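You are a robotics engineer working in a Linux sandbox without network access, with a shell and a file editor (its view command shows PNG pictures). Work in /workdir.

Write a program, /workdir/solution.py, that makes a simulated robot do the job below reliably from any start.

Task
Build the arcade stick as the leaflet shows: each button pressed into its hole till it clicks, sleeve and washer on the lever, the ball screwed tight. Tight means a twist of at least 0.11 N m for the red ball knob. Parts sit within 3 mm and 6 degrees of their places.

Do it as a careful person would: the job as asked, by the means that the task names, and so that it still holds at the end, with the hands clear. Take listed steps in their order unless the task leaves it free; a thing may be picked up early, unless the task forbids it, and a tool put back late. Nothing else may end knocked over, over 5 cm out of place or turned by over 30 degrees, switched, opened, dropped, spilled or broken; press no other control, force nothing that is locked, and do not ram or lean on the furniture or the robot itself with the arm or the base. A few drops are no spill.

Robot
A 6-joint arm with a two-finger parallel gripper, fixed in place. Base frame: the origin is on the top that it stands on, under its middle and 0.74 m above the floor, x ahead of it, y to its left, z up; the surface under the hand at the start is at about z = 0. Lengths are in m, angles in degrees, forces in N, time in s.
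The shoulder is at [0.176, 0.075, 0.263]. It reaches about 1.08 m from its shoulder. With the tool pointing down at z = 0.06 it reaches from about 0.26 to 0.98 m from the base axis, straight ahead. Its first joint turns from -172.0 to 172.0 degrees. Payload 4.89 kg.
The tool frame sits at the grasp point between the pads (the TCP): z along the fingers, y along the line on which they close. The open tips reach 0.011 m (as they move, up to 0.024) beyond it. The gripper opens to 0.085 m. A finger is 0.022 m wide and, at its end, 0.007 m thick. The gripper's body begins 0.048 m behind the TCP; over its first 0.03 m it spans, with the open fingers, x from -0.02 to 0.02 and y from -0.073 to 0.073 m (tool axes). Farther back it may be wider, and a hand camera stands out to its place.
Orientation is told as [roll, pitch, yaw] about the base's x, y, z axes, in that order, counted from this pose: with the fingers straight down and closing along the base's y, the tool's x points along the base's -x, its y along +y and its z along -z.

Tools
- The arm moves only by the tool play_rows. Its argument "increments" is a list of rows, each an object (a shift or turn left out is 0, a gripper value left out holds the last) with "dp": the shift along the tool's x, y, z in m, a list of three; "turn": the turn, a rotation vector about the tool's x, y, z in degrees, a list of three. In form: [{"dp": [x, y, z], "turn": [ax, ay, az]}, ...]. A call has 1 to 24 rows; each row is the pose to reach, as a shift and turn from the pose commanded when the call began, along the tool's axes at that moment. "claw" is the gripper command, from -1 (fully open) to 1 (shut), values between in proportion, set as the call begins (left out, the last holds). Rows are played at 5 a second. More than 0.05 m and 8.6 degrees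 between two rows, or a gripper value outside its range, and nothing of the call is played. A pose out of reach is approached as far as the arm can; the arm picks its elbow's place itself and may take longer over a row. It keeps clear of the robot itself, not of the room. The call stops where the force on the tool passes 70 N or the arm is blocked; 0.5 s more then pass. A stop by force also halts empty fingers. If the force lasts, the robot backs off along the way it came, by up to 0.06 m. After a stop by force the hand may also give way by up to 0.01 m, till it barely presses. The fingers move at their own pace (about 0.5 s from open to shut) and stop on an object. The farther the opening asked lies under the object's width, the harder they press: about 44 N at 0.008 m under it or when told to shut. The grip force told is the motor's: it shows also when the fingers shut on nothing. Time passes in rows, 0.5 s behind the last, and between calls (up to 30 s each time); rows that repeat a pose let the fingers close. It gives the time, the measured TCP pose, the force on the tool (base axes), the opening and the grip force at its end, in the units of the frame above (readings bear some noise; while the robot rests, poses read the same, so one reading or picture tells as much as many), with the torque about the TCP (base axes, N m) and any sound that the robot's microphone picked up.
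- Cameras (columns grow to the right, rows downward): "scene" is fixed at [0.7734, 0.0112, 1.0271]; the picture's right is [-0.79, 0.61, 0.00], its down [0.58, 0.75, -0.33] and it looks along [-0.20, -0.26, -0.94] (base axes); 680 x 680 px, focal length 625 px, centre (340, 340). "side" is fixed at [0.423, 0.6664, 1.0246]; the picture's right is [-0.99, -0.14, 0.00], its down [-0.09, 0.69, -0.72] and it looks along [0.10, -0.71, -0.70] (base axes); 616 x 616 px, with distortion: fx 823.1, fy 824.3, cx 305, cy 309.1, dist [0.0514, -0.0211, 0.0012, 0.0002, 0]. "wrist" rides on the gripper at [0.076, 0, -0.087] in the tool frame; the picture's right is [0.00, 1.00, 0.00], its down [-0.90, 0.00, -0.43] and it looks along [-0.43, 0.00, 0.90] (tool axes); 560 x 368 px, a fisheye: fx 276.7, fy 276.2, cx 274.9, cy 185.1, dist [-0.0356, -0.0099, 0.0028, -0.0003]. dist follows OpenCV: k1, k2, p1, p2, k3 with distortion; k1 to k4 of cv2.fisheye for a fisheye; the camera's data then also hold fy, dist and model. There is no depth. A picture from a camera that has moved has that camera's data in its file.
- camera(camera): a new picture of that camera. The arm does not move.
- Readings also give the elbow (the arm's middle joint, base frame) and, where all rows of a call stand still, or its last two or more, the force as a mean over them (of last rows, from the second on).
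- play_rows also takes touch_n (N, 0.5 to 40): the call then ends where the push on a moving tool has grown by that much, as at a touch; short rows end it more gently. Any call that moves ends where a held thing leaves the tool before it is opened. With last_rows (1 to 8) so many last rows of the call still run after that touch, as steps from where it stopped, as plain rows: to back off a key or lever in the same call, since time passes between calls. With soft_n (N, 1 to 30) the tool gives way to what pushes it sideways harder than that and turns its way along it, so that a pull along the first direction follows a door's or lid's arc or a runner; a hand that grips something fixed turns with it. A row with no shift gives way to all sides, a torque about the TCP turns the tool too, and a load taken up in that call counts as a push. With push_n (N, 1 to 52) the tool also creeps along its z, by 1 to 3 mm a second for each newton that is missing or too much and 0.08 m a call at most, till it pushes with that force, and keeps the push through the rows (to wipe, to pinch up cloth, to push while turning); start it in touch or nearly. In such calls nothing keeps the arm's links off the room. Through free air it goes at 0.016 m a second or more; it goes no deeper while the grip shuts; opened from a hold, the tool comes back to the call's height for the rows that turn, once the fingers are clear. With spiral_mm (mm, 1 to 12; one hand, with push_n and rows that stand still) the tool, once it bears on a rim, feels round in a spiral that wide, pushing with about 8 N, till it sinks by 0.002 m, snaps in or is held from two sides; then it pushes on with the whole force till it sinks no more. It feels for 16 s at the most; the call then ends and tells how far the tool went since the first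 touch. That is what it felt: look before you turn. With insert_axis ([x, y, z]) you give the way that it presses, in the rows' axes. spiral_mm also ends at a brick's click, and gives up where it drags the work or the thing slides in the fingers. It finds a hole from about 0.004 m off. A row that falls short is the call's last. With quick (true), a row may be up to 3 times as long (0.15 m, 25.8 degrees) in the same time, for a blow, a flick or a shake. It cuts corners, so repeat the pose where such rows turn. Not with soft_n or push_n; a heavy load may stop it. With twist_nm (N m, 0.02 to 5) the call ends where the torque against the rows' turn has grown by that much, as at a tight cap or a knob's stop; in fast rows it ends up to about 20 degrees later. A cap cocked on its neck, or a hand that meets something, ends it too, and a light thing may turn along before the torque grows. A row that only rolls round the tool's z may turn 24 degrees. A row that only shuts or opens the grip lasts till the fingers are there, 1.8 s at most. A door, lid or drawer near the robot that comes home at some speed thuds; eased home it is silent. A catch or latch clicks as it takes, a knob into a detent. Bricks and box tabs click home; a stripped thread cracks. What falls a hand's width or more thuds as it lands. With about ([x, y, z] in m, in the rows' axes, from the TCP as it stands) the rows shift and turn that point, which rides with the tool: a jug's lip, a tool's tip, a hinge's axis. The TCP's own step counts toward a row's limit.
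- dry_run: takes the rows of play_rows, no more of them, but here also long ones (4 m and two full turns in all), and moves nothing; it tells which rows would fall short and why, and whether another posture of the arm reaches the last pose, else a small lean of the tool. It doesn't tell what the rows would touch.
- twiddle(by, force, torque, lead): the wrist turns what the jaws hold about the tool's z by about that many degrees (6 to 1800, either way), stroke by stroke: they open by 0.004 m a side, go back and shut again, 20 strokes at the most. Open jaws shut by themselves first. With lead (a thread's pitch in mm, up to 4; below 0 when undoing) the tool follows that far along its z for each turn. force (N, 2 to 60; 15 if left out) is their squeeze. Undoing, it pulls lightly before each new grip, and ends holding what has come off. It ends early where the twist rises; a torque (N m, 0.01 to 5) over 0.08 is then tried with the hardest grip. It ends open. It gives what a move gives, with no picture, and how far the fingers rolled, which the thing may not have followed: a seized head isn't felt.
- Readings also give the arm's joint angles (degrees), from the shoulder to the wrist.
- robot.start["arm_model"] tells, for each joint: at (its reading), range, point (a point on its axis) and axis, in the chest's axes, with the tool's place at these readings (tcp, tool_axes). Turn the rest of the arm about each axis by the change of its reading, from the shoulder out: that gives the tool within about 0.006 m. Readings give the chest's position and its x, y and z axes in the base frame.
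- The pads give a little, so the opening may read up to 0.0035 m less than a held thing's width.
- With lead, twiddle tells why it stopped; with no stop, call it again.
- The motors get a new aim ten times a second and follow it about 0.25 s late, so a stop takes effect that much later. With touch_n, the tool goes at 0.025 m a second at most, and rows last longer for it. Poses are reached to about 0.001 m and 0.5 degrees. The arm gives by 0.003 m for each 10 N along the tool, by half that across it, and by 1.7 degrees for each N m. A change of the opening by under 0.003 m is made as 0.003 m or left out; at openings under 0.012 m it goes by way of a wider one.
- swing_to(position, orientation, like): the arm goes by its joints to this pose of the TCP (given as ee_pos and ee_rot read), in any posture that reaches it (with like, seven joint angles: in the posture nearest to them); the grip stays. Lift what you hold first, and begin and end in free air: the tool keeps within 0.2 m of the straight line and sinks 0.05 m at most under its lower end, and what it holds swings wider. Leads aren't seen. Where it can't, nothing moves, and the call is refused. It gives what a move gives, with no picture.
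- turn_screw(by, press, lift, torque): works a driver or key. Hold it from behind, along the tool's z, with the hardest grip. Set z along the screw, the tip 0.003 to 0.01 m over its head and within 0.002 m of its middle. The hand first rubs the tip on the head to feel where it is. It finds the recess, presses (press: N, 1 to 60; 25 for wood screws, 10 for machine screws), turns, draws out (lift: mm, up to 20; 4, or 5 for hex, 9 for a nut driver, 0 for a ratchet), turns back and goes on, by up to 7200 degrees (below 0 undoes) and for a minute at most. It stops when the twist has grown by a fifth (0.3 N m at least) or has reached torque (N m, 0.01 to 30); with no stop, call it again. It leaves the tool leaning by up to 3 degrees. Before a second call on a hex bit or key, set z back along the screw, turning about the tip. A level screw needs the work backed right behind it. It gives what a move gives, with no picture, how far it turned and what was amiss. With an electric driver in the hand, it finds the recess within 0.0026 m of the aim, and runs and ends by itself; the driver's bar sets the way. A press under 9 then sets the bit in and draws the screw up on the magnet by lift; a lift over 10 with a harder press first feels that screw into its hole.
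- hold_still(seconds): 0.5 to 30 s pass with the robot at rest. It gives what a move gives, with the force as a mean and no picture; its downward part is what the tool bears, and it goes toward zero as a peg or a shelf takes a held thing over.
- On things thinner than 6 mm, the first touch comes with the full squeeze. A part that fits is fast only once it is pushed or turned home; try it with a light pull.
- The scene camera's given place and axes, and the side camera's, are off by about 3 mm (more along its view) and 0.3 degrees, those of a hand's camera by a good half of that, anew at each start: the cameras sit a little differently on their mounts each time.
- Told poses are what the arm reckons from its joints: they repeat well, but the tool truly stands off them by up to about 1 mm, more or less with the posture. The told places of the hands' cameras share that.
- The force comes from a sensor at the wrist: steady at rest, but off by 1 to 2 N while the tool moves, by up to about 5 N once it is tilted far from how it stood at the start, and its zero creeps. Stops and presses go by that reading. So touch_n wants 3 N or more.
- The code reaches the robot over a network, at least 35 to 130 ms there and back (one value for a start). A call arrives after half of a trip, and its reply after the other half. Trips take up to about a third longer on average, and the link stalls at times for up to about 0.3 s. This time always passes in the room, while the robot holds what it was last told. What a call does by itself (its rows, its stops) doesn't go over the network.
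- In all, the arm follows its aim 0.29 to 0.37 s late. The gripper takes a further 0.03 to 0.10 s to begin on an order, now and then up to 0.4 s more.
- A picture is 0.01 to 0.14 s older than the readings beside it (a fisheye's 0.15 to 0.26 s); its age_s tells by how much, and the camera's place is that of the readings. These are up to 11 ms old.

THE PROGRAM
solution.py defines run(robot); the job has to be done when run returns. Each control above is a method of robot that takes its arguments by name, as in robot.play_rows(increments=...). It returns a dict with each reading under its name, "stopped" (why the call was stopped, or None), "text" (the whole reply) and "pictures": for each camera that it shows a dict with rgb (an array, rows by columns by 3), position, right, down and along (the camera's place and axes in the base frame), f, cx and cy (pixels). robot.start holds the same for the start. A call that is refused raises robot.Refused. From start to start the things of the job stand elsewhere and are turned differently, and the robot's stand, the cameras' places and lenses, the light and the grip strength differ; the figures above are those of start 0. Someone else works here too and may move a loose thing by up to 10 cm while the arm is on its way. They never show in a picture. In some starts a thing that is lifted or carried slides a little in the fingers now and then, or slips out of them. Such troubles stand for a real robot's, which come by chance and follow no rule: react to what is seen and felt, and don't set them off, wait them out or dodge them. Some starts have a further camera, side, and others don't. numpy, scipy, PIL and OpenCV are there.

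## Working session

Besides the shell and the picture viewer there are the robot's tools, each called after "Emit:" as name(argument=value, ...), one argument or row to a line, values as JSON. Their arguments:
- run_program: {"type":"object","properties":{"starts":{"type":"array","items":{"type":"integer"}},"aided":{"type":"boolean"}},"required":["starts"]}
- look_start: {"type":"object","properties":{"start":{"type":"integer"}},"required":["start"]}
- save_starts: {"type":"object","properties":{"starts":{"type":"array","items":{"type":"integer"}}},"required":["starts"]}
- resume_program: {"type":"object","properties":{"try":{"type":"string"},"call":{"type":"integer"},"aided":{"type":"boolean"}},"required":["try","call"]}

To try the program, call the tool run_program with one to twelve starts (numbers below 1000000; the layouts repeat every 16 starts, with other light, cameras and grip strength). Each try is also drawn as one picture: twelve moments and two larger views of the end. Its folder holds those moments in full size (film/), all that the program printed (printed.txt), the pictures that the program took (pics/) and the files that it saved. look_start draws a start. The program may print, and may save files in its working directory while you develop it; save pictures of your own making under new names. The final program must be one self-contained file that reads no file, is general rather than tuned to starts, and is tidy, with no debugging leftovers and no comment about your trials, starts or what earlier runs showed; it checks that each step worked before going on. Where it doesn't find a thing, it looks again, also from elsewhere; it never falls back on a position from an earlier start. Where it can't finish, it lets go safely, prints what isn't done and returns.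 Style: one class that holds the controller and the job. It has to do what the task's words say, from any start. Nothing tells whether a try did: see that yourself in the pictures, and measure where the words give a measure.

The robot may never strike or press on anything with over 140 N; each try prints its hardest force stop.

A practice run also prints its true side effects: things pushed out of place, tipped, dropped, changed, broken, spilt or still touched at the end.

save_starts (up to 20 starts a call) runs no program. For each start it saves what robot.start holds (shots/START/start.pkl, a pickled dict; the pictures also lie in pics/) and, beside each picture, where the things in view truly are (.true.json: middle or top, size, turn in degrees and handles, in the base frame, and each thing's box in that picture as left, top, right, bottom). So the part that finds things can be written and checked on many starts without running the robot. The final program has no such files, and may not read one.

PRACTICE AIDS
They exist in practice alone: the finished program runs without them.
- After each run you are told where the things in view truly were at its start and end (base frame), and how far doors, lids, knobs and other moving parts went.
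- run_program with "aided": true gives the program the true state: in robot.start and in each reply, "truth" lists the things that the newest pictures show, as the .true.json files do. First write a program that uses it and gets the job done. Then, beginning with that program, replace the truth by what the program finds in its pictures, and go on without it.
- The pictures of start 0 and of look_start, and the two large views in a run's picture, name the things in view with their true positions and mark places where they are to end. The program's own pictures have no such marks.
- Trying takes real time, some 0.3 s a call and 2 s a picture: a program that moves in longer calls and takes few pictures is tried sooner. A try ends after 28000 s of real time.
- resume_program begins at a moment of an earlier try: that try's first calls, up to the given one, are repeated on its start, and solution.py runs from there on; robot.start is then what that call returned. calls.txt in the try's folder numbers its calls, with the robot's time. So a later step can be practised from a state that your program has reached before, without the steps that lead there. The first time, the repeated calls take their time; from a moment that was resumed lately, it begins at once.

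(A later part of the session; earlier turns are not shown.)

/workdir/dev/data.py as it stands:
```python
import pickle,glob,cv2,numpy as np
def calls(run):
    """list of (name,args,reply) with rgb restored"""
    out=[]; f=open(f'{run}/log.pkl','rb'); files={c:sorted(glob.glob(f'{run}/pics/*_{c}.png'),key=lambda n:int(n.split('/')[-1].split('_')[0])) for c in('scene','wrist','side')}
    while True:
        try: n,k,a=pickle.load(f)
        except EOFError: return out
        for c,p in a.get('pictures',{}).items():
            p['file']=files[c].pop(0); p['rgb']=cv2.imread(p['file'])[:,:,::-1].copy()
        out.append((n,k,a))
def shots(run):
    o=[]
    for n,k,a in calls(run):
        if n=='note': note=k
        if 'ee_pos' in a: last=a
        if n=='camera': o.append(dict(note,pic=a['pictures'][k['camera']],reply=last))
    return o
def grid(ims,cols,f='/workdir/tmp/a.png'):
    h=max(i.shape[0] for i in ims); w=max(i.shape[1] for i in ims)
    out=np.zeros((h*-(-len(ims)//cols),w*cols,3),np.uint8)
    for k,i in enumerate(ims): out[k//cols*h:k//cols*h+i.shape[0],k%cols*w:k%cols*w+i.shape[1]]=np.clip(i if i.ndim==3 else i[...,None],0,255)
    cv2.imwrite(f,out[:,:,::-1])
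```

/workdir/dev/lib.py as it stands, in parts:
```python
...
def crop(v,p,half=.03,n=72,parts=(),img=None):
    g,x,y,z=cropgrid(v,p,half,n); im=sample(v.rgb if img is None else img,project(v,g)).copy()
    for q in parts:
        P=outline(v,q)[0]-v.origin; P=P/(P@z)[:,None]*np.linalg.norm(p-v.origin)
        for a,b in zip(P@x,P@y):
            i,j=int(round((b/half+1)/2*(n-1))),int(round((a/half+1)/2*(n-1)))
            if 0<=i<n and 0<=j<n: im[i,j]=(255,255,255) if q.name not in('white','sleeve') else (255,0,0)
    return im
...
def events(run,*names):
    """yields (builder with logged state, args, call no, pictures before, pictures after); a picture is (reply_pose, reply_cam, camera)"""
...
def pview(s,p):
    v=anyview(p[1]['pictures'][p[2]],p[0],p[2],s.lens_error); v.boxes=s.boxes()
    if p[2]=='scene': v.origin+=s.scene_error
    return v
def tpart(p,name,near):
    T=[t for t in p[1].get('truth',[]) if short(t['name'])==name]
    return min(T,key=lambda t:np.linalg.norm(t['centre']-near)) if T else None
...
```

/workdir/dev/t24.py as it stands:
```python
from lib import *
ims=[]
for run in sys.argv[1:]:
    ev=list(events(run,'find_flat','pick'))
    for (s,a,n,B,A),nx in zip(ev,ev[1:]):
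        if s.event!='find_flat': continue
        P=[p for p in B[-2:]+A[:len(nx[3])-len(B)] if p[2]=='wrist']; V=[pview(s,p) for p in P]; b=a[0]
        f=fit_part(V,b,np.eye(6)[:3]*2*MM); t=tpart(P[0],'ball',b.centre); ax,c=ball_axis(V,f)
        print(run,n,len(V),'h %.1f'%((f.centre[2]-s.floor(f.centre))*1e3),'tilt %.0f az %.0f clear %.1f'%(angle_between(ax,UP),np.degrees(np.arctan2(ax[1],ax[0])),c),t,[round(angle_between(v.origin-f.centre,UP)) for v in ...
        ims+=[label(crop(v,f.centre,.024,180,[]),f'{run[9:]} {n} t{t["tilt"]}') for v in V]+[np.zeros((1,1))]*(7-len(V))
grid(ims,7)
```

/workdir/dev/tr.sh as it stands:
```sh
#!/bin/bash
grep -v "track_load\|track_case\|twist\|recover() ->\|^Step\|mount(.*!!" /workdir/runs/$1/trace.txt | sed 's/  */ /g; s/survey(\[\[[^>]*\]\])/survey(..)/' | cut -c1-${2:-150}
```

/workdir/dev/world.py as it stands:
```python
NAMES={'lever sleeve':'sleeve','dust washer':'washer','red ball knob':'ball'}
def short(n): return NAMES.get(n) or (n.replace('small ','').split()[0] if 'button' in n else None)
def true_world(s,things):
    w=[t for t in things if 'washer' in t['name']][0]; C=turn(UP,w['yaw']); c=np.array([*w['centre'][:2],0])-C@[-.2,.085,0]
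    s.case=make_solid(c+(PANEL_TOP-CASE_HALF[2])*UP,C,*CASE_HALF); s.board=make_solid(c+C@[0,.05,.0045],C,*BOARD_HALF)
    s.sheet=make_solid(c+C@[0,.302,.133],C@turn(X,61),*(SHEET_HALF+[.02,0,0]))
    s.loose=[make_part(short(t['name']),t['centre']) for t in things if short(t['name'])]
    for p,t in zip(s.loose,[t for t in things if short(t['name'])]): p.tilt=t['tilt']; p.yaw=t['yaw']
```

Emit:
run_program(
  starts=[34,35,36,38,39,40,41,42,43,44,46,47],
  aided=true,
)

```text
start 34: the program ran to its end; ended at 1127 s after 624 calls; force stops 0; side effects: none; picture: runs/014_start34/film.png
truly, at the start (base frame, m): lever sleeve middle [0.619, -0.365, 0.021], turned -156.0 degrees; dust washer middle [0.8, -0.29, 0.018], turned -180.0 degrees; red arcade button middle [0.353, -0.068, 0.016], turned 34.0 degrees; blue arcade button middle [0.949, -0.349, 0.016], turned 53.0 degrees; yellow arcade button middle [0.919, -0.175, 0.025], turned -169.0 degrees; green arcade button middle [0.255, -0.233, 0.016], turned 106.0 degrees; yellow arcade button middle [0.529, -0.341, 0.025], turned -34.0 degrees; green arcade button middle [0.811, -0.204, 0.025], turned 175.0 degrees; red arcade button middle [0.801, -0.395, 0.025], turned -165.0 degrees; blue arcade button middle [0.385, -0.157, 0.025], turned 172.0 degrees; small white arcade button middle [0.422, -0.318, 0.025], turned 164.0 degrees; small orange arcade button middle [0.885, -0.224, 0.025], turned -87.0 degrees; red ball knob middle [0.364, -0.319, 0.025], turned -79.0 degrees; arcade stick case middle [0.6, -0.205, 0.053], turned 180.0 degrees; arcade work board middle [0.6, -0.255, 0.011], turned 180.0 degrees; arcade stick leaflet middle [0.582, -0.528, 0.133], turned 180.0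 degrees
truly, at the end (base frame, m): lever sleeve middle [0.688, -0.201, 0.076], turned -142.0 degrees; dust washer middle [0.688, -0.2, 0.065], turned -180.0 degrees; red arcade button middle [0.608, -0.215, 0.058], turned -101.0 degrees; blue arcade button middle [0.493, -0.183, 0.058], turned 115.0 degrees; yellow arcade button middle [0.613, -0.174, 0.058], turned 146.0 degrees; green arcade button middle [0.573, -0.188, 0.058], turned -77.0 degrees; yellow arcade button middle [0.528, -0.23, 0.058], turned -41.0 degrees; green arcade button middle [0.488, -0.224, 0.058], turned -168.0 degrees; red arcade button middle [0.533, -0.189, 0.058], turned 152.0 degrees; blue arcade button middle [0.568, -0.229, 0.058], turned -159.0 degrees; small white arcade button middle [0.55, -0.275, 0.058], turned -178.0 degrees; small orange arcade button middle [0.51, -0.276, 0.058], turned -169.0 degrees; red ball knob middle [0.688, -0.2, 0.104], turned -63.0 degrees; arcade stick case middle [0.6, -0.205, 0.053], turned -180.0 degrees; arcade work board middle [0.6, -0.255, 0.011], turned 180.0 degrees; arcade stick leaflet middle [0.582, -0.528, 0.133], turned 180.0 degrees
Step 5 (yellow): it has moved.
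The arcade stick is built.
done 13 calls 624 robot 1127s real 1191s cpu 145s

start 35: the program ran to its end; ended at 1272 s after 734 calls; force stops 0; side effects: none; picture: runs/014_start35/film.png
truly, at the start (base frame, m): lever sleeve middle [0.655, -0.445, 0.021], turned -178.0 degrees; dust washer middle [0.75, -0.34, 0.018], turned -180.0 degrees; red arcade button middle [0.359, -0.073, 0.016], turned 31.0 degrees; blue arcade button middle [0.829, -0.445, 0.025], turned -77.0 degrees; yellow arcade button middle [0.682, -0.094, 0.016], turned -142.0 degrees; green arcade button middle [0.196, -0.348, 0.016], turned 56.0 degrees; yellow arcade button middle [0.483, -0.39, 0.025], turned 156.0 degrees; green arcade button middle [0.762, -0.106, 0.016], turned -63.0 degrees; red arcade button middle [0.641, -0.395, 0.025], turned 166.0 degrees; blue arcade button middle [0.353, -0.13, 0.016], turned -178.0 degrees; small white arcade button middle [0.339, -0.294, 0.025], turned 118.0 degrees; small orange arcade button middle [0.861, -0.383, 0.025], turned 62.0 degrees; red ball knob middle [0.272, -0.401, 0.025], turned 173.0 degrees; arcade stick case middle [0.55, -0.255, 0.053], turned 180.0 degrees; arcade work board middle [0.55, -0.305, 0.011], turned 180.0 degrees
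truly, at the end (base frame, m): lever sleeve middle [0.639, -0.25, 0.076], turned 177.0 degrees; dust washer middle [0.638, -0.25, 0.065], turned -180.0 degrees; red arcade button middle [0.483, -0.238, 0.058], turned -35.0 degrees; blue arcade button middle [0.443, -0.233, 0.058], turned 164.0 degrees; yellow arcade button middle [0.478, -0.279, 0.058], turned 128.0 degrees; green arcade button middle [0.523, -0.238, 0.058], turned -24.0 degrees; yellow arcade button middle [0.563, -0.224, 0.058], turned -115.0 degrees; green arcade button middle [0.438, -0.274, 0.058], turned -79.0 degrees; red arcade button middle [0.558, -0.265, 0.058], turned 167.0 degrees; blue arcade button middle [0.518, -0.279, 0.058], turned -15.0 degrees; small white arcade button middle [0.5, -0.325, 0.058], turned 135.0 degrees; small orange arcade button middle [0.46, -0.326, 0.058], turned 33.0 degrees; red ball knob middle [0.638, -0.25, 0.104], turned -112.0 degrees; arcade stick case middle [0.55, -0.255, 0.053], turned -180.0 degrees; arcade work board middle [0.55, -0.305, 0.011], turned 180.0 degrees; arcade stick leaflet middle [0.564, -0.588, 0.133], turned 178.0 degrees
Step 5 (yellow): it has moved.
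Step 8 (green): stopped in row 2: the held thing left the tool; the commanded pose is now the measured one.
Step 8 (green): the fingers met something.
The arcade stick is built.
done 13 calls 734 robot 1272s real 1308s cpu 168s

start 36: the program ran to its end; ended at 1288 s after 700 calls; force stops 0; side effects: none; picture: runs/014_start36/film.png
truly, at the start (base frame, m): lever sleeve middle [0.111, -0.741, 0.021], turned -180.0 degrees; dust washer middle [0.209, -0.799, 0.018], turned 90.0 degrees; red arcade button middle [0.425, -0.409, 0.016], turned 138.0 degrees; blue arcade button middle [0.206, -0.851, 0.025], turned 72.0 degrees; yellow arcade button middle [0.351, -0.95, 0.016], turned 40.0 degrees; green arcade button middle [0.118, -0.297, 0.025], turned 80.0 degrees; yellow arcade button middle [0.284, -0.399, 0.025], turned -90.0 degrees; green arcade button middle [0.49, -0.882, 0.016], turned 84.0 degrees; red arcade button middle [0.284, -0.799, 0.025], turned -90.0 degrees; blue arcade button middle [0.354, -0.247, 0.016], turned -47.0 degrees; small white arcade button middle [0.097, -0.401, 0.025], turned 152.0 degrees; small orange arcade button middle [0.144, -0.869, 0.025], turned 5.0 degrees; red ball knob middle [0.271, -0.323, 0.025], turned -62.0 degrees
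truly, at the end (base frame, m): lever sleeve middle [0.299, -0.688, 0.076], turned -161.0 degrees; dust washer middle [0.299, -0.689, 0.065], turned 90.0 degrees; red arcade button middle [0.311, -0.533, 0.058], turned 89.0 degrees; blue arcade button middle [0.27, -0.568, 0.058], turned 26.0 degrees; yellow arcade button middle [0.325, -0.613, 0.058], turned 36.0 degrees; green arcade button middle [0.276, -0.488, 0.058], turned 169.0 degrees; yellow arcade button middle [0.27, -0.528, 0.058], turned -104.0 degrees; green arcade button middle [0.311, -0.573, 0.058], turned 1.0 degrees; red arcade button middle [0.284, -0.608, 0.058], turned -88.0 degrees; blue arcade button middle [0.317, -0.493, 0.058], turned -44.0 degrees; small white arcade button middle [0.224, -0.55, 0.058], turned 164.0 degrees; small orange arcade button middle [0.224, -0.51, 0.058], turned -28.0 degrees; red ball knob middle [0.299, -0.688, 0.104], turned 82.0 degrees; arcade stick case middle [0.294, -0.6, 0.053], turned 90.0 degrees; arcade work board middle [0.244, -0.6, 0.011], turned 90.0 degrees; arcade stick leaflet middle [-0.037, -0.596, 0.133], turned 90.0 degrees
The arcade stick is built.
done 13 calls 700 robot 1288s real 1332s cpu 167s

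start 38: the program ran to its end; ended at 933 s after 554 calls; force stops 0; side effects: none; picture: runs/014_start38/film.png
truly, at the start (base frame, m): lever sleeve middle [0.571, -0.36, 0.021], turned 117.0 degrees; dust washer middle [0.8, -0.29, 0.018], turned 180.0 degrees; red arcade button middle [0.255, -0.122, 0.016], turned 81.0 degrees; blue arcade button middle [0.897, -0.312, 0.025], turned -22.0 degrees; yellow arcade button middle [0.898, -0.15, 0.025], turned 117.0 degrees; green arcade button middle [0.326, -0.254, 0.025], turned 79.0 degrees; yellow arcade button middle [0.4, -0.215, 0.025], turned 0.0 degrees; green arcade button middle [0.706, -0.018, 0.016], turned -53.0 degrees; red arcade button middle [0.66, -0.36, 0.025], turned -34.0 degrees; blue arcade button middle [0.373, -0.146, 0.025], turned -6.0 degrees; small white arcade button middle [0.414, -0.33, 0.025], turned -27.0 degrees; small orange arcade button middle [0.89, -0.384, 0.025], turned -25.0 degrees; red ball knob middle [0.29, -0.358, 0.025], turned 100.0 degrees; arcade stick leaflet middle [0.618, -0.524, 0.133], turned -179.0 degrees
truly, at the end (base frame, m): lever sleeve middle [0.689, -0.2, 0.076], turned 134.0 degrees; dust washer middle [0.689, -0.2, 0.065], turned -180.0 degrees; red arcade button middle [0.534, -0.188, 0.058], turned 85.0 degrees; blue arcade button middle [0.569, -0.229, 0.058], turned -16.0 degrees; yellow arcade button middle [0.614, -0.174, 0.058], turned 72.0 degrees; green arcade button middle [0.574, -0.188, 0.058], turned 91.0 degrees; yellow arcade button middle [0.529, -0.229, 0.058], turned 14.0 degrees; green arcade button middle [0.489, -0.223, 0.058], turned 139.0 degrees; red arcade button middle [0.609, -0.215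, 0.058], turned -36.0 degrees; blue arcade button middle [0.494, -0.182, 0.058], turned 8.0 degrees; small white arcade button middle [0.551, -0.275, 0.058], turned -12.0 degrees; small orange arcade button middle [0.511, -0.275, 0.058], turned -55.0 degrees; red ball knob middle [0.689, -0.2, 0.104], turned 86.0 degrees; arcade stick case middle [0.601, -0.205, 0.053], turned -180.0 degrees; arcade work board middle [0.601, -0.255, 0.011], turned 180.0 degrees; arcade stick leaflet middle [0.618, -0.524, 0.133], turned -179.0 degrees
Step 6 (green): it has moved.
The arcade stick is built.
done 13 calls 554 robot 933s real 1061s cpu 123s

start 39: the program ran to its end; ended at 1064 s after 604 calls; force stops 0; side effects: none; picture: runs/014_start39/film.png
truly, at the start (base frame, m): lever sleeve middle [0.794, -0.422, 0.007], turned 180.0 degrees; dust washer middle [0.8, -0.29, 0.018], turned -180.0 degrees; red arcade button middle [0.422, 0.002, 0.016], turned 89.0 degrees; blue arcade button middle [0.855, -0.441, 0.016], turned -16.0 degrees; yellow arcade button middle [0.785, 0.012, 0.016], turned 73.0 degrees; green arcade button middle [0.357, -0.322, 0.025], turned -15.0 degrees; yellow arcade button middle [0.548, -0.366, 0.025], turned -65.0 degrees; green arcade button middle [0.852, -0.019, 0.016], turned 110.0 degrees; red arcade button middle [0.746, -0.375, 0.025], turned -134.0 degrees; blue arcade button middle [0.304, -0.138, 0.025], turned 175.0 degrees; small white arcade button middle [0.603, -0.373, 0.025], turned 166.0 degrees; small orange arcade button middle [0.963, -0.34, 0.013], turned -120.0 degrees; red ball knob middle [0.176, -0.331, 0.016], turned -124.0 degrees; arcade stick case middle [0.6, -0.205, 0.053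], turned -180.0 degrees; arcade stick leaflet middle [0.603, -0.536, 0.133], turned -179.0 degrees; arcade work board middle [0.6, -0.255, 0.011], turned -180.0 degrees
truly, at the end (base frame, m): lever sleeve middle [0.688, -0.2, 0.076], turned -1.0 degrees; dust washer middle [0.689, -0.2, 0.065], turned -180.0 degrees; red arcade button middle [0.534, -0.188, 0.058], turned 11.0 degrees; blue arcade button middle [0.494, -0.182, 0.058], turned -84.0 degrees; yellow arcade button middle [0.614, -0.174, 0.058], turned 99.0 degrees; green arcade button middle [0.489, -0.223, 0.058], turned 32.0 degrees; yellow arcade button middle [0.529, -0.229, 0.058], turned -131.0 degrees; green arcade button middle [0.574, -0.188, 0.058], turned 54.0 degrees; red arcade button middle [0.609, -0.215, 0.058], turned -133.0 degrees; blue arcade button middle [0.569, -0.229, 0.058], turned -170.0 degrees; small white arcade button middle [0.551, -0.275, 0.058], turned 169.0 degrees; small orange arcade button middle [0.511, -0.275, 0.058], turned 47.0 degrees; red ball knob middle [0.689, -0.2, 0.104], turned 129.0 degrees; arcade stick case middle [0.601, -0.205, 0.053], turned -180.0 degrees; arcade work board middle [0.601, -0.255, 0.011], turned 180.0 degrees; arcade stick leaflet middle [0.603, -0.536, 0.133], turned -179.0 degrees
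Step 10 (blue): stopped in row 16: the held thing left the tool; the commanded pose is now the measured one.
Step 11 (sleeve): the fingers met something.
The arcade stick is built.
done 13 calls 604 robot 1064s real 1153s cpu 149s

start 40: the program ran to its end; ended at 1105 s after 631 calls; force stops 0; side effects: none; picture: runs/014_start40/film.png
truly, at the start (base frame, m): lever sleeve middle [0.633, -0.359, 0.021], turned 92.0 degrees; dust washer middle [0.8, -0.29, 0.018], turned -180.0 degrees; red arcade button middle [0.234, -0.109, 0.016], turned -40.0 degrees; blue arcade button middle [0.87, -0.215, 0.025], turned 0.0 degrees; yellow arcade button middle [0.92, -0.008, 0.016], turned 121.0 degrees; green arcade button middle [0.363, -0.364, 0.025], turned -30.0 degrees; yellow arcade button middle [0.462, -0.391, 0.025], turned 103.0 degrees; green arcade button middle [0.762, -0.042, 0.016], turned -99.0 degrees; red arcade button middle [0.8, -0.215, 0.025], turned 0.0 degrees; blue arcade button middle [0.426, 0.02, 0.016], turned 132.0 degrees; small white arcade button middle [0.414, -0.348, 0.025], turned -4.0 degrees; small orange arcade button middle [0.875, -0.428, 0.013], turned -38.0 degrees; red ball knob middle [0.19, -0.328, 0.017], turned 118.0 degrees; arcade stick case middle [0.6, -0.205, 0.053], turned 180.0 degrees; arcade work board middle [0.6, -0.255, 0.011], turned 180.0 degrees
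truly, at the end (base frame, m): lever sleeve middle [0.689, -0.201, 0.076], turned 104.0 degrees; dust washer middle [0.689, -0.2, 0.065], turned 179.0 degrees; red arcade button middle [0.534, -0.188, 0.058], turned 34.0 degrees; blue arcade button middle [0.569, -0.229, 0.058], turned -14.0 degrees; yellow arcade button middle [0.614, -0.174, 0.058], turned 81.0 degrees; green arcade button middle [0.489, -0.223, 0.058], turned 14.0 degrees; yellow arcade button middle [0.529, -0.229, 0.058], turned 74.0 degrees; green arcade button middle [0.574, -0.188, 0.058], turned -112.0 degrees; red arcade button middle [0.609, -0.215, 0.058], turned -14.0 degrees; blue arcade button middle [0.494, -0.182, 0.058], turned 53.0 degrees; small white arcade button middle [0.551, -0.275, 0.058], turned 10.0 degrees; small orange arcade button middle [0.511, -0.275, 0.058], turned -139.0 degrees; red ball knob middle [0.689, -0.2, 0.104], turned -158.0 degrees; arcade stick case middle [0.601, -0.205, 0.053], turned -180.0 degrees; arcade work board middle [0.6, -0.255, 0.011], turned -180.0 degrees; arcade stick leaflet middle [0.602, -0.535, 0.133], turned -179.0 degrees
The arcade stick is built.
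done 13 calls 631 robot 1105s real 1181s cpu 143s

start 41: the program ran to its end; ended at 2123 s after 1102 calls; force stops 0; side effects: none; picture: runs/014_start41/film.png
truly, at the start (base frame, m): lever sleeve middle [0.441, -0.259, 0.021], turned 150.0 degrees; dust washer middle [0.34, -0.25, 0.018], turned -90.0 degrees; red arcade button middle [0.103, -0.671, 0.016], turned 116.0 degrees; blue arcade button middle [0.427, -0.177, 0.025], turned -105.0 degrees; yellow arcade button middle [0.002, -0.232, 0.016], turned 31.0 degrees; green arcade button middle [0.423, -0.689, 0.025], turned 147.0 degrees; yellow arcade button middle [0.386, -0.57, 0.025], turned 1.0 degrees; green arcade button middle [0.246, -0.132, 0.025], turned -9.0 degrees; red arcade button middle [0.405, -0.331, 0.025], turned -120.0 degrees; blue arcade button middle [0.183, -0.808, 0.016], turned 62.0 degrees; small white arcade button middle [0.446, -0.49, 0.025], turned 34.0 degrees; small orange arcade button middle [0.287, -0.196, 0.025], turned -26.0 degrees; red ball knob middle [0.331, -0.877, 0.016], turned -1.0 degrees; arcade stick leaflet middle [0.585, -0.464, 0.133], turned -89.0 degrees; arcade work board middle [0.305, -0.45, 0.011], turned -90.0 degrees
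truly, at the end (base frame, m): lever sleeve middle [0.251, -0.363, 0.076], turned 121.0 degrees; dust washer middle [0.251, -0.363, 0.065], turned -105.0 degrees; red arcade button middle [0.239, -0.518, 0.058], turned 118.0 degrees; blue arcade button middle [0.28, -0.483, 0.058], turned -150.0 degrees; yellow arcade button middle [0.225, -0.438, 0.058], turned -8.0 degrees; green arcade button middle [0.274, -0.563, 0.058], turned 133.0 degrees; yellow arcade button middle [0.28, -0.523, 0.058], turned 78.0 degrees; green arcade button middle [0.239, -0.478, 0.058], turned -83.0 degrees; red arcade button middle [0.266, -0.443, 0.058], turned -135.0 degrees; blue arcade button middle [0.233, -0.558, 0.058], turned 62.0 degrees; small white arcade button middle [0.326, -0.501, 0.058], turned 19.0 degrees; small orange arcade button middle [0.326, -0.541, 0.058], turned -30.0 degrees; red ball knob middle [0.251, -0.363, 0.104], turned -107.0 degrees; arcade stick case middle [0.256, -0.451, 0.053], turned -90.0 degrees; arcade work board middle [0.305, -0.451, 0.011], turned -90.0 degrees; arcade stick leaflet middle [0.585, -0.464, 0.133], turned -89.0 degrees
Step 13 (ball): it does not go in.
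The arcade stick is built.
done 13 calls 1102 robot 2123s real 2043s cpu 378s

start 42: the program ran to its end; ended at 902 s after 524 calls; force stops 0; side effects: none; picture: runs/014_start42/film.png
truly, at the start (base frame, m): lever sleeve middle [0.706, -0.364, 0.021], turned -125.0 degrees; dust washer middle [0.8, -0.29, 0.018], turned -180.0 degrees; red arcade button middle [0.237, -0.168, 0.016], turned -4.0 degrees; blue arcade button middle [0.844, -0.347, 0.025], turned -100.0 degrees; yellow arcade button middle [0.812, 0.026, 0.016], turned -81.0 degrees; green arcade button middle [0.37, -0.337, 0.025], turned -177.0 degrees; yellow arcade button middle [0.497, -0.337, 0.025], turned 63.0 degrees; green arcade button middle [0.909, -0.138, 0.025], turned 174.0 degrees; red arcade button middle [0.8, -0.215, 0.025], turned 0.0 degrees; blue arcade button middle [0.334, -0.183, 0.025], turned -86.0 degrees; small white arcade button middle [0.637, -0.404, 0.025], turned 51.0 degrees; small orange arcade button middle [0.915, -0.377, 0.025], turned -15.0 degrees; red ball knob middle [0.375, -0.258, 0.025], turned -80.0 degrees; arcade stick case middle [0.6, -0.205, 0.053], turned 180.0 degrees; arcade work board middle [0.6, -0.255, 0.011], turned 180.0 degrees
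truly, at the end (base frame, m): lever sleeve middle [0.688, -0.201, 0.076], turned -110.0 degrees; dust washer middle [0.688, -0.201, 0.065], turned 179.0 degrees; red arcade button middle [0.533, -0.189, 0.058], turned 8.0 degrees; blue arcade button middle [0.568, -0.23, 0.058], turned -57.0 degrees; yellow arcade button middle [0.528, -0.23, 0.058], turned -127.0 degrees; green arcade button middle [0.488, -0.224, 0.058], turned -163.0 degrees; yellow arcade button middle [0.613, -0.175, 0.058], turned 63.0 degrees; green arcade button middle [0.573, -0.189, 0.058], turned 111.0 degrees; red arcade button middle [0.608, -0.216, 0.058], turned -18.0 degrees; blue arcade button middle [0.493, -0.183, 0.058], turned -71.0 degrees; small white arcade button middle [0.55, -0.276, 0.058], turned 49.0 degrees; small orange arcade button middle [0.51, -0.276, 0.058], turned -47.0 degrees; red ball knob middle [0.688, -0.2, 0.104], turned -65.0 degrees; arcade stick case middle [0.6, -0.206, 0.053], turned -180.0 degrees; arcade work board middle [0.6, -0.256, 0.011], turned 180.0 degrees; arcade stick leaflet middle [0.667, -0.536, 0.133], turned 180.0 degrees
The arcade stick is built.
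done 13 calls 524 robot 902s real 1023s cpu 122s

start 43: the program ran to its end; ended at 1122 s after 642 calls; force stops 0; side effects: none; picture: runs/014_start43/film.png
truly, at the start (base frame, m): lever sleeve middle [0.458, -0.541, 0.021], turned 51.0 degrees; dust washer middle [0.573, -0.558, 0.018], turned 135.0 degrees; red arcade button middle [0.471, -0.103, 0.016], turned -19.0 degrees; blue arcade button middle [0.635, -0.575, 0.025], turned 107.0 degrees; yellow arcade button middle [0.748, -0.419, 0.016], turned 136.0 degrees; green arcade button middle [0.272, -0.144, 0.025], turned -100.0 degrees; yellow arcade button middle [0.279, -0.296, 0.025], turned -116.0 degrees; green arcade button middle [0.802, -0.48, 0.016], turned 12.0 degrees; red arcade button middle [0.626, -0.505, 0.025], turned -45.0 degrees; blue arcade button middle [0.408, -0.041, 0.016], turned -40.0 degrees; small white arcade button middle [0.303, -0.355, 0.025], turned -20.0 degrees; small orange arcade button middle [0.607, -0.663, 0.025], turned -105.0 degrees; red ball knob middle [0.189, -0.279, 0.025], turned -138.0 degrees
truly, at the end (base frame, m): lever sleeve middle [0.557, -0.416, 0.076], turned 64.0 degrees; dust washer middle [0.558, -0.416, 0.065], turned 135.0 degrees; red arcade button middle [0.457, -0.298, 0.058], turned -63.0 degrees; blue arcade button middle [0.452, -0.352, 0.058], turned -179.0 degrees; yellow arcade button middle [0.523, -0.345, 0.058], turned -77.0 degrees; green arcade button middle [0.485, -0.326, 0.058], turned -120.0 degrees; yellow arcade button middle [0.424, -0.323, 0.058], turned -87.0 degrees; green arcade button middle [0.4, -0.291, 0.058], turned 180.0 degrees; red arcade button middle [0.491, -0.37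, 0.058], turned -47.0 degrees; blue arcade button middle [0.433, -0.265, 0.058], turned 78.0 degrees; small white arcade button middle [0.407, -0.372, 0.058], turned -3.0 degrees; small orange arcade button middle [0.379, -0.343, 0.058], turned 163.0 degrees; red ball knob middle [0.558, -0.416, 0.104], turned 168.0 degrees; arcade stick case middle [0.492, -0.357, 0.053], turned 135.0 degrees; arcade work board middle [0.457, -0.393, 0.011], turned 135.0 degrees; arcade stick leaflet middle [0.26, -0.586, 0.133], turned 135.0 degrees
The arcade stick is built.
done 13 calls 642 robot 1122s real 1189s cpu 144s

start 44: the program ran to its end; ended at 907 s after 537 calls; force stops 0; side effects: none; picture: runs/014_start44/film.png
truly, at the start (base frame, m): lever sleeve middle [0.501, -0.397, 0.021], turned -112.0 degrees; dust washer middle [0.75, -0.29, 0.018], turned -180.0 degrees; red arcade button middle [0.264, -0.069, 0.016], turned -164.0 degrees; blue arcade button middle [0.806, -0.409, 0.025], turned 142.0 degrees; yellow arcade button middle [0.75, -0.145, 0.025], turned 0.0 degrees; green arcade button middle [0.286, -0.342, 0.025], turned -25.0 degrees; yellow arcade button middle [0.376, -0.361, 0.025], turned -9.0 degrees; green arcade button middle [0.749, -0.063, 0.016], turned -160.0 degrees; red arcade button middle [0.712, -0.389, 0.025], turned 147.0 degrees; blue arcade button middle [0.338, -0.13, 0.025], turned -70.0 degrees; small white arcade button middle [0.508, -0.354, 0.025], turned 148.0 degrees; small orange arcade button middle [0.825, -0.256, 0.025], turned -90.0 degrees; red ball knob middle [0.267, -0.279, 0.025], turned -120.0 degrees; arcade stick case middle [0.55, -0.205, 0.053], turned 180.0 degrees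; arcade work board middle [0.55, -0.255, 0.011], turned 180.0 degrees
truly, at the end (base frame, m): lever sleeve middle [0.638, -0.2, 0.076], turned -82.0 degrees; dust washer middle [0.639, -0.199, 0.065], turned -180.0 degrees; red arcade button middle [0.483, -0.188, 0.058], turned -102.0 degrees; blue arcade button middle [0.443, -0.182, 0.058], turned 100.0 degrees; yellow arcade button middle [0.479, -0.229, 0.058], turned -43.0 degrees; green arcade button middle [0.523, -0.188, 0.058], turned -28.0 degrees; yellow arcade button middle [0.563, -0.174, 0.058], turned 98.0 degrees; green arcade button middle [0.438, -0.223, 0.058], turned -174.0 degrees; red arcade button middle [0.558, -0.215, 0.058], turned 145.0 degrees; blue arcade button middle [0.519, -0.229, 0.058], turned -143.0 degrees; small white arcade button middle [0.501, -0.275, 0.058], turned 147.0 degrees; small orange arcade button middle [0.461, -0.275, 0.058], turned 136.0 degrees; red ball knob middle [0.638, -0.2, 0.104], turned 5.0 degrees; arcade stick case middle [0.55, -0.205, 0.053], turned -180.0 degrees; arcade work board middle [0.55, -0.255, 0.011], turned 180.0 degrees; arcade stick leaflet middle [0.55, -0.535, 0.133], turned 180.0 degrees
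The arcade stick is built.
done 13 calls 537 robot 907s real 1004s cpu 117s

start 46: the program ran to its end; ended at 852 s after 471 calls; force stops 0; side effects: none; picture: runs/014_start46/film.png
truly, at the start (base frame, m): lever sleeve middle [0.545, -0.357, 0.021], turned -59.0 degrees; dust washer middle [0.8, -0.29, 0.018], turned 180.0 degrees; red arcade button middle [0.256, -0.138, 0.016], turned -124.0 degrees; blue arcade button middle [0.943, -0.244, 0.016], turned 82.0 degrees; yellow arcade button middle [0.806, -0.119, 0.025], turned 79.0 degrees; green arcade button middle [0.364, -0.375, 0.025], turned 70.0 degrees; yellow arcade button middle [0.44, -0.381, 0.025], turned 54.0 degrees; green arcade button middle [0.767, -0.066, 0.016], turned 81.0 degrees; red arcade button middle [0.781, -0.351, 0.025], turned -114.0 degrees; blue arcade button middle [0.401, -0.135, 0.025], turned -129.0 degrees; small white arcade button middle [0.615, -0.35, 0.025], turned 162.0 degrees; small orange arcade button middle [0.903, -0.373, 0.025], turned 111.0 degrees; red ball knob middle [0.282, -0.338, 0.025], turned -73.0 degrees; arcade stick leaflet middle [0.609, -0.538, 0.133], turned -179.0 degrees
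truly, at the end (base frame, m): lever sleeve middle [0.545, -0.357, 0.021], turned -59.0 degrees; dust washer middle [0.8, -0.29, 0.018], turned 180.0 degrees; red arcade button middle [0.534, -0.188, 0.058], turned -91.0 degrees; blue arcade button middle [0.781, -0.01, 0.016], turned 57.0 degrees; yellow arcade button middle [0.529, -0.229, 0.058], turned 95.0 degrees; green arcade button middle [0.574, -0.188, 0.058], turned 145.0 degrees; yellow arcade button middle [0.614, -0.174, 0.058], turned 143.0 degrees; green arcade button middle [0.489, -0.223, 0.058], turned -13.0 degrees; red arcade button middle [0.609, -0.215, 0.058], turned -115.0 degrees; blue arcade button middle [0.569, -0.229, 0.058], turned -100.0 degrees; small white arcade button middle [0.551, -0.275, 0.058], turned 161.0 degrees; small orange arcade button middle [0.511, -0.275, 0.058], turned 98.0 degrees; red ball knob middle [0.282, -0.338, 0.025], turned -73.0 degrees; arcade stick case middle [0.601, -0.205, 0.053], turned -180.0 degrees; arcade work board middle [0.6, -0.255, 0.011], turned 180.0 degrees
Step 10 (blue): stopped in row 12: the held thing left the tool; the commanded pose is now the measured one.
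Step 10 (blue): the fingers did not get it.
Step 10 (blue): the fingers did not get it.
Step 10 (blue): the fingers did not get it.
Step 10 (blue): the fingers did not get it.
Step 10 (blue): the fingers did not get it.
Step 10 (blue): the fingers did not get it.
Not done: blue, sleeve, washer, ball.
done 9 calls 471 robot 852s real 936s cpu 145s

start 47: the program ran to its end; ended at 1179 s after 623 calls; force stops 0; side effects: none; picture: runs/014_start47/film.png
truly, at the start (base frame, m): lever sleeve middle [0.578, -0.245, 0.021], turned -122.0 degrees; dust washer middle [0.8, -0.19, 0.018], turned 180.0 degrees; red arcade button middle [0.421, 0.066, 0.016], turned -20.0 degrees; blue arcade button middle [0.866, -0.161, 0.025], turned -153.0 degrees; yellow arcade button middle [0.8, 0.021, 0.016], turned -174.0 degrees; green arcade button middle [0.294, -0.144, 0.025], turned -115.0 degrees; yellow arcade button middle [0.386, -0.197, 0.025], turned 95.0 degrees; green arcade button middle [0.864, 0.049, 0.016], turned 67.0 degrees; red arcade button middle [0.693, -0.299, 0.025], turned 36.0 degrees; blue arcade button middle [0.351, 0.055, 0.016], turned -113.0 degrees; small white arcade button middle [0.629, -0.297, 0.025], turned -63.0 degrees; small orange arcade button middle [0.948, -0.124, 0.013], turned 87.0 degrees; red ball knob middle [0.306, -0.235, 0.025], turned -91.0 degrees; arcade stick leaflet middle [0.6, -0.435, 0.133], turned 180.0 degrees
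truly, at the end (base frame, m): lever sleeve middle [0.688, -0.101, 0.076], turned -106.0 degrees; dust washer middle [0.689, -0.101, 0.065], turned 180.0 degrees; red arcade button middle [0.534, -0.088, 0.058], turned -58.0 degrees; blue arcade button middle [0.569, -0.129, 0.058], turned -124.0 degrees; yellow arcade button middle [0.614, -0.074, 0.058], turned -154.0 degrees; green arcade button middle [0.489, -0.123, 0.058], turned 137.0 degrees; yellow arcade button middle [0.529, -0.129, 0.058], turned 64.0 degrees; green arcade button middle [0.574, -0.088, 0.058], turned 157.0 degrees; red arcade button middle [0.609, -0.115, 0.058], turned 51.0 degrees; blue arcade button middle [0.494, -0.082, 0.058], turned -37.0 degrees; small white arcade button middle [0.551, -0.175, 0.058], turned -57.0 degrees; small orange arcade button middle [0.511, -0.175, 0.058], turned 162.0 degrees; red ball knob middle [0.689, -0.1, 0.104], turned -37.0 degrees; arcade stick case middle [0.601, -0.105, 0.053], turned -180.0 degrees; arcade work board middle [0.601, -0.155, 0.011], turned 180.0 degrees; arcade stick leaflet middle [0.6, -0.435, 0.133], turned 180.0 degrees
The arcade stick is built.
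done 13 calls 623 robot 1179s real 1209s cpu 144s
```

```bash
cd /workdir/dev; ./tr.sh 014_start46 170 | grep -v "in place" | tail -32 | head -18;  ./tr.sh 014_start41 170 | grep -v "in place" | sed -n '/mount(washer/,$p'
```

```text
 #286-293 set_down() -> None 
 #293-298 inspect(<red [481.2 0.7 15.8] t83 s2.00>) -> <red [481. 0.9 16.3] t81 s0.79> 
 #298-308 pick(<red [481. 0.9 16.3] t81 s0.79>) -> True load [-2.4 0.1 21.7] 42 gap 0.0333
 #308-316 set_down() -> None 
 #316-321 inspect(<red [480.9 0.4 18. ] t0 s2.00>) -> <red [479.8 0.2 16. ] t0 s0.75> 
 #321-328 pick(<red [479.8 0.2 16. ] t0 s0.75>) -> True load [ 0.5 -0.1 24. ] 0 gap 0.0333
 #328-334 insert([ 0.067 -0.017 0. ]) -> True ('<red [ 533.2 -189. 75. ] t0 s0.00>', array([ 0. , 0.5, -0.4]))
 #336-345 press_button(red) -> None 
 #268-345 mount(red) -> None ==== t=582
 #345-349 inspect(<blue [ 940.5 -241.8 16. ] t0 s0.80>) -> <blue [ 943.1 -245.3 15.8] t84 s0.68> 
 #349-356 pick(<blue [ 943.1 -245.3 15.8] t84 s0.68>) -> True load [-9.2 -0. 17.3] 84 gap 0.0333
 #356-357 set_down() !! stopped in row 12: the held thing left the tool; the commanded pose is now the measured one
 #359-363 survey(..) -> None [<white [ 480.5 -174.5 80. ] t0 s0.26>,<red [ 279. -339.7 25. ] t0 s0.89>,<blue [785.2 -11.6 16. ] t0 s0.92>,<white [ 546.4 -358.2 25. ] t0 s
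 #363-367 sight_in_place(blue) -> [None,None] 
 #367-372 inspect(<blue [785.2 -11.6 16. ] t0 s0.92>) -> <blue [785.1 -11.5 16. ] t0 s0.39> 
 #372-378 pick(<blue [785.1 -11.5 16. ] t0 s0.39>) !! the fingers did not get it
 #380-384 sight_in_place(blue) -> [None,None] 
 #384-389 inspect(<blue [785.1 -11.5 16. ] t0 s0.39>) -> <blue [782.7 -10.8 16. ] t0 s0.40> 
 #456-489 mount(washer) -> None ==== t=881
 #489-493 inspect(<red [ 333.3 -878.5 16. ] t0 s0.93>) -> <ball [ 331.9 -877. 15.6] t0 s0.84> 
 #493-505 find_flat(<ball [ 331.9 -877.2 15.5] t150 s0.84>) -> True 
 #505-514 pick(<ball [ 331.9 -877.2 15.5] t150 s0.84>) -> True load [-8.6 0. 19.8] -140 gap 0.0348
 #514-521 set_down() -> None 
 #521-526 inspect(<ball [ 231. -718.8 26.3] t125 s2.00>) -> <ball [ 233.6 -721.2 26.2] t0 s0.90> 
 #526-539 find_flat(<ball [ 233.7 -721.3 26.2] t0 s0.90>) -> False 
 #539-546 pick(<ball [ 233.7 -721.3 26.2] t0 s0.90>) -> True load [ 0.5 -0.2 12. ] -0 gap 0.0339
 #546-596 insert([-0.088 -0.005 0. ]) -> False ('<ball [ 252. -359.8 126.4] t0 s0.00>', array([-0.3, 0.3, -1.3]))
 #596-604 set_down() -> None 
 #604-609 inspect(<ball [ 50.3 -568.8 17. ] t0 s2.00>) -> <ball [ 50.2 -568.1 16.7] t0 s0.87> 
 #609-616 find_flat(<ball [ 50.6 -568. 17.3] t54 s0.87>) -> True 
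 #616-625 pick(<ball [ 50.6 -568. 17.3] t54 s0.87>) -> True load [-3.1 -0.2 18.5] -35 gap 0.0348
 #625-632 set_down() -> None 
 #632-637 inspect(<ball [ 51.3 -568.9 17.8] t0 s2.00>) -> <ball [ 52.8 -564.2 15.7] t0 s0.92> 
 #637-649 find_flat(<ball [ 53. -564.1 15.9] t162 s0.92>) -> True 
 #649-660 pick(<ball [ 53. -564.1 15.9] t162 s0.92>) -> True load [-3. 0. 16.2] -133 gap 0.0348
 #660-668 set_down() -> None 
 #668-673 inspect(<ball [ 50.9 -568.2 17.7] t85 s2.00>) -> <ball [ 36.4 -571.8 16.5] t0 s0.92> 
 #673-687 find_flat(<ball [ 36.7 -571.7 16.8] t0 s0.92>) -> False 
 #687-695 pick(<ball [ 36.7 -571.7 16.8] t0 s0.92>) -> True load [-0.4 0.1 12.6] -0 gap 0.0339
 #695-745 insert([-0.088 -0.005 0. ]) -> False ('<ball [ 252.2 -360.1 126.9] t0 s0.00>', array([-0.4, 1. , -1.6]))
 #745-753 set_down() -> None 
 #753-758 inspect(<ball [ 50.6 -568.9 17.7] t0 s2.00>) -> <ball [ 51.1 -568.1 16.5] t0 s0.85> 
 #758-771 find_flat(<ball [ 51.4 -568.2 16.7] t0 s0.85>) -> False 
 #771-778 pick(<ball [ 51.4 -568.2 16.7] t0 s0.85>) -> True load [ 0.2 -0.1 12. ] -0 gap 0.0345
 #778-817 insert([-0.088 -0.005 0. ]) -> False ('<ball [ 252.2 -359.8 126.2] t0 s0.00>', array([-0.6, 1. , -1.6]))
 #817-825 set_down() -> None 
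 #825-830 inspect(<ball [ 51.1 -569.3 16.4] t0 s2.00>) -> <ball [ 55. -570. 16.8] t0 s0.87> 
 #830-836 find_flat(<ball [ 55.5 -569.9 17.3] t132 s0.87>) -> True 
 #836-844 pick(<ball [ 55.5 -569.9 17.3] t132 s0.87>) -> True load [-3.7 0.1 15.5] -77 gap 0.0345
 #844-852 set_down() -> None 
 #854-859 sight_in_place(ball) -> [None,None] 
 #859-864 inspect(<ball [ 50.4 -597.2 17.4] t45 s2.00>) -> <ball [ 53.4 -595.7 17. ] t0 s0.90> 
 #864-878 find_flat(<ball [ 53.4 -595.9 17. ] t0 s0.90>) -> False 
 #878-885 pick(<ball [ 53.4 -595.9 17. ] t0 s0.90>) -> True load [ 0.3 -0.3 11.9] -0 gap 0.0339
 #885-892 set_down() -> None 
 #892-898 inspect(<ball [ 50.6 -598.7 17.2] t0 s2.00>) -> <ball [ 50.8 -598.2 16.8] t0 s0.91> 
 #898-913 find_flat(<ball [ 50.8 -598.2 17. ] t0 s0.91>) -> False 
 #913-921 pick(<ball [ 50.8 -598.2 17. ] t0 s0.91>) -> True load [ 0.1 -0.3 12.1] -0 gap 0.0345
 #921-977 insert([-0.088 -0.005 0. ]) -> False ('<ball [ 252.1 -360.4 126.2] t0 s0.00>', array([-0.7, 1. , -1.4]))
 #977-985 set_down() -> None 
 #985-990 inspect(<ball [ 50.2 -568.1 17.1] t0 s2.00>) -> <ball [ 49.9 -567.6 16.5] t0 s0.89> 
 #990-996 find_flat(<ball [ 50.2 -567.6 17. ] t48 s0.89>) -> True 
 #996-1003 pick(<ball [ 50.2 -567.6 17. ] t48 s0.89>) -> True load [-3.3 -0.2 15.5] -21 gap 0.0339
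 #1003-1011 set_down() -> None 
 #1011-1016 inspect(<ball [ 51. -569.2 17.3] t0 s2.00>) -> <ball [ 51.3 -572.9 15.7] t0 s0.90> 
 #1016-1022 find_flat(<ball [ 51.2 -572.8 15.7] t0 s0.90>) -> True 
 #1022-1032 pick(<ball [ 51.2 -572.8 15.7] t0 s0.90>) -> True load [-1.3 0.2 11.6] -0 gap 0.0336
 pull 9.48 300 [0.0001 0. 0. ]
 #1032-1042 insert([-0.088 -0.005 0. ]) -> True ('<ball [ 251.2 -362.7 108.7] t0 s0.00>', array([-0.9, 2.1, -1.1]))
 #1042-1095 screw_ball(0.0050) -> None 
 #1095-1100 sight_in_place(ball) -> [<ball [ 252.2 -362.5 103.9] t0 s0.89>,0.0001] 
 #854-1100 mount(ball) -> None ==== t=2120
The arcade stick is built.
```

```bash
cd /workdir/dev && python3 - <<'E'
from lib import *
ev=[e for e in events('014_start46','pick') if e[2]==372]
s,a,n,B,A=ev[0]
p=a[0]
V=[pview(s,x) for x in B[-2:]+A[:1]]
print(tpart(B[-1],'blue',p.centre))
ims=[crop(v,p.centre,.04,300,[]) for v in V]
grid(ims,3)
E
```

```text
{'name': 'blue arcade button', 'centre': [0.787, -0.011, 0.016], 'size': [0.034, 0.034, 0.032], 'yaw': 57.0, 'tilt': 180, 'foot_top_z': [0.0, 0.032]}
```

View /workdir/tmp/a.png

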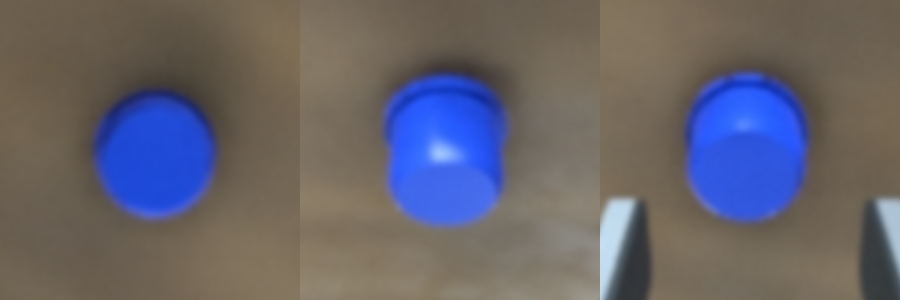

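```bash
cd /workdir && cd dev && python3 t24.py 014_start41 | cut -c1-230
```

```text
014_start41 493 7 h 15.5 tilt 144 az -78 clear 5.5 {'name': 'red ball knob', 'centre': [0.331, -0.877, 0.016], 'size': [0.035, 0.035, 0.033], 'yaw': -1.0, 'tilt': 0, 'foot_top_z': [0.0, 0.033]} [10, 57, 72, 61, 71, 49, 29]
014_start41 526 7 h 17.2 tilt 30 az 18 clear -4.2 {'name': 'red ball knob', 'centre': [0.233, -0.721, 0.026], 'size': [0.035, 0.035, 0.033], 'yaw': -9.0, 'tilt': 41, 'foot_top_z': [0.0, 0.053]} [6, 47, 60, 60, 57, 56, 71]
014_start41 609 4 h 17.3 tilt 54 az 12 clear 12.1 {'name': 'red ball knob', 'centre': [0.05, -0.568, 0.017], 'size': [0.035, 0.035, 0.033], 'yaw': -24.0, 'tilt': 41, 'foot_top_z': [-0.009, 0.044]} [10, 46, 60, 60]
014_start41 637 7 h 15.9 tilt 168 az -0 clear 6.4 {'name': 'red ball knob', 'centre': [0.052, -0.564, 0.016], 'size': [0.035, 0.035, 0.033], 'yaw': 16.0, 'tilt': 0, 'foot_top_z': [0.0, 0.033]} [11, 47, 61, 60, 59, 45, 45]
014_start41 673 7 h 16.8 tilt 126 az -144 clear 1.3 {'name': 'red ball knob', 'centre': [0.036, -0.572, 0.016], 'size': [0.035, 0.035, 0.033], 'yaw': 168.0, 'tilt': 122, 'foot_top_z': [-0.013, 0.046]} [9, 46, 60, 60, 68, 45, 56]
014_start41 758 7 h 16.7 tilt 168 az 102 clear 0.1 {'name': 'red ball knob', 'centre': [0.051, -0.568, 0.016], 'size': [0.035, 0.035, 0.033], 'yaw': 3.0, 'tilt': 122, 'foot_top_z': [-0.013, 0.046]} [10, 47, 60, 60, 69, 45, 56]
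014_start41 830 4 h 17.3 tilt 132 az -132 clear 10.9 {'name': 'red ball knob', 'centre': [0.054, -0.571, 0.017], 'size': [0.035, 0.035, 0.033], 'yaw': -155.0, 'tilt': 123, 'foot_top_z': [-0.012, 0.045]} [10, 47, 60, 60]
014_start41 864 7 h 17.0 tilt 30 az 102 clear 3.5 {'name': 'red ball knob', 'centre': [0.052, -0.596, 0.017], 'size': [0.035, 0.035, 0.033], 'yaw': -44.0, 'tilt': 41, 'foot_top_z': [-0.009, 0.044]} [5, 45, 57, 57, 52, 45, 69]
014_start41 898 7 h 17.0 tilt 174 az 96 clear 4.2 {'name': 'red ball knob', 'centre': [0.05, -0.598, 0.017], 'size': [0.035, 0.035, 0.033], 'yaw': -45.0, 'tilt': 41, 'foot_top_z': [-0.009, 0.044]} [6, 45, 56, 57, 53, 69, 71]
014_start41 990 4 h 17.0 tilt 48 az 18 clear 14.0 {'name': 'red ball knob', 'centre': [0.05, -0.568, 0.017], 'size': [0.035, 0.035, 0.033], 'yaw': -149.0, 'tilt': 41, 'foot_top_z': [-0.009, 0.044]} [10, 46, 61, 60]
014_start41 1016 4 h 15.7 tilt 30 az -60 clear 0.3 {'name': 'red ball knob', 'centre': [0.051, -0.573, 0.016], 'size': [0.035, 0.035, 0.033], 'yaw': 74.0, 'tilt': 0, 'foot_top_z': [0.0, 0.033]} [11, 45, 57, 57]
```

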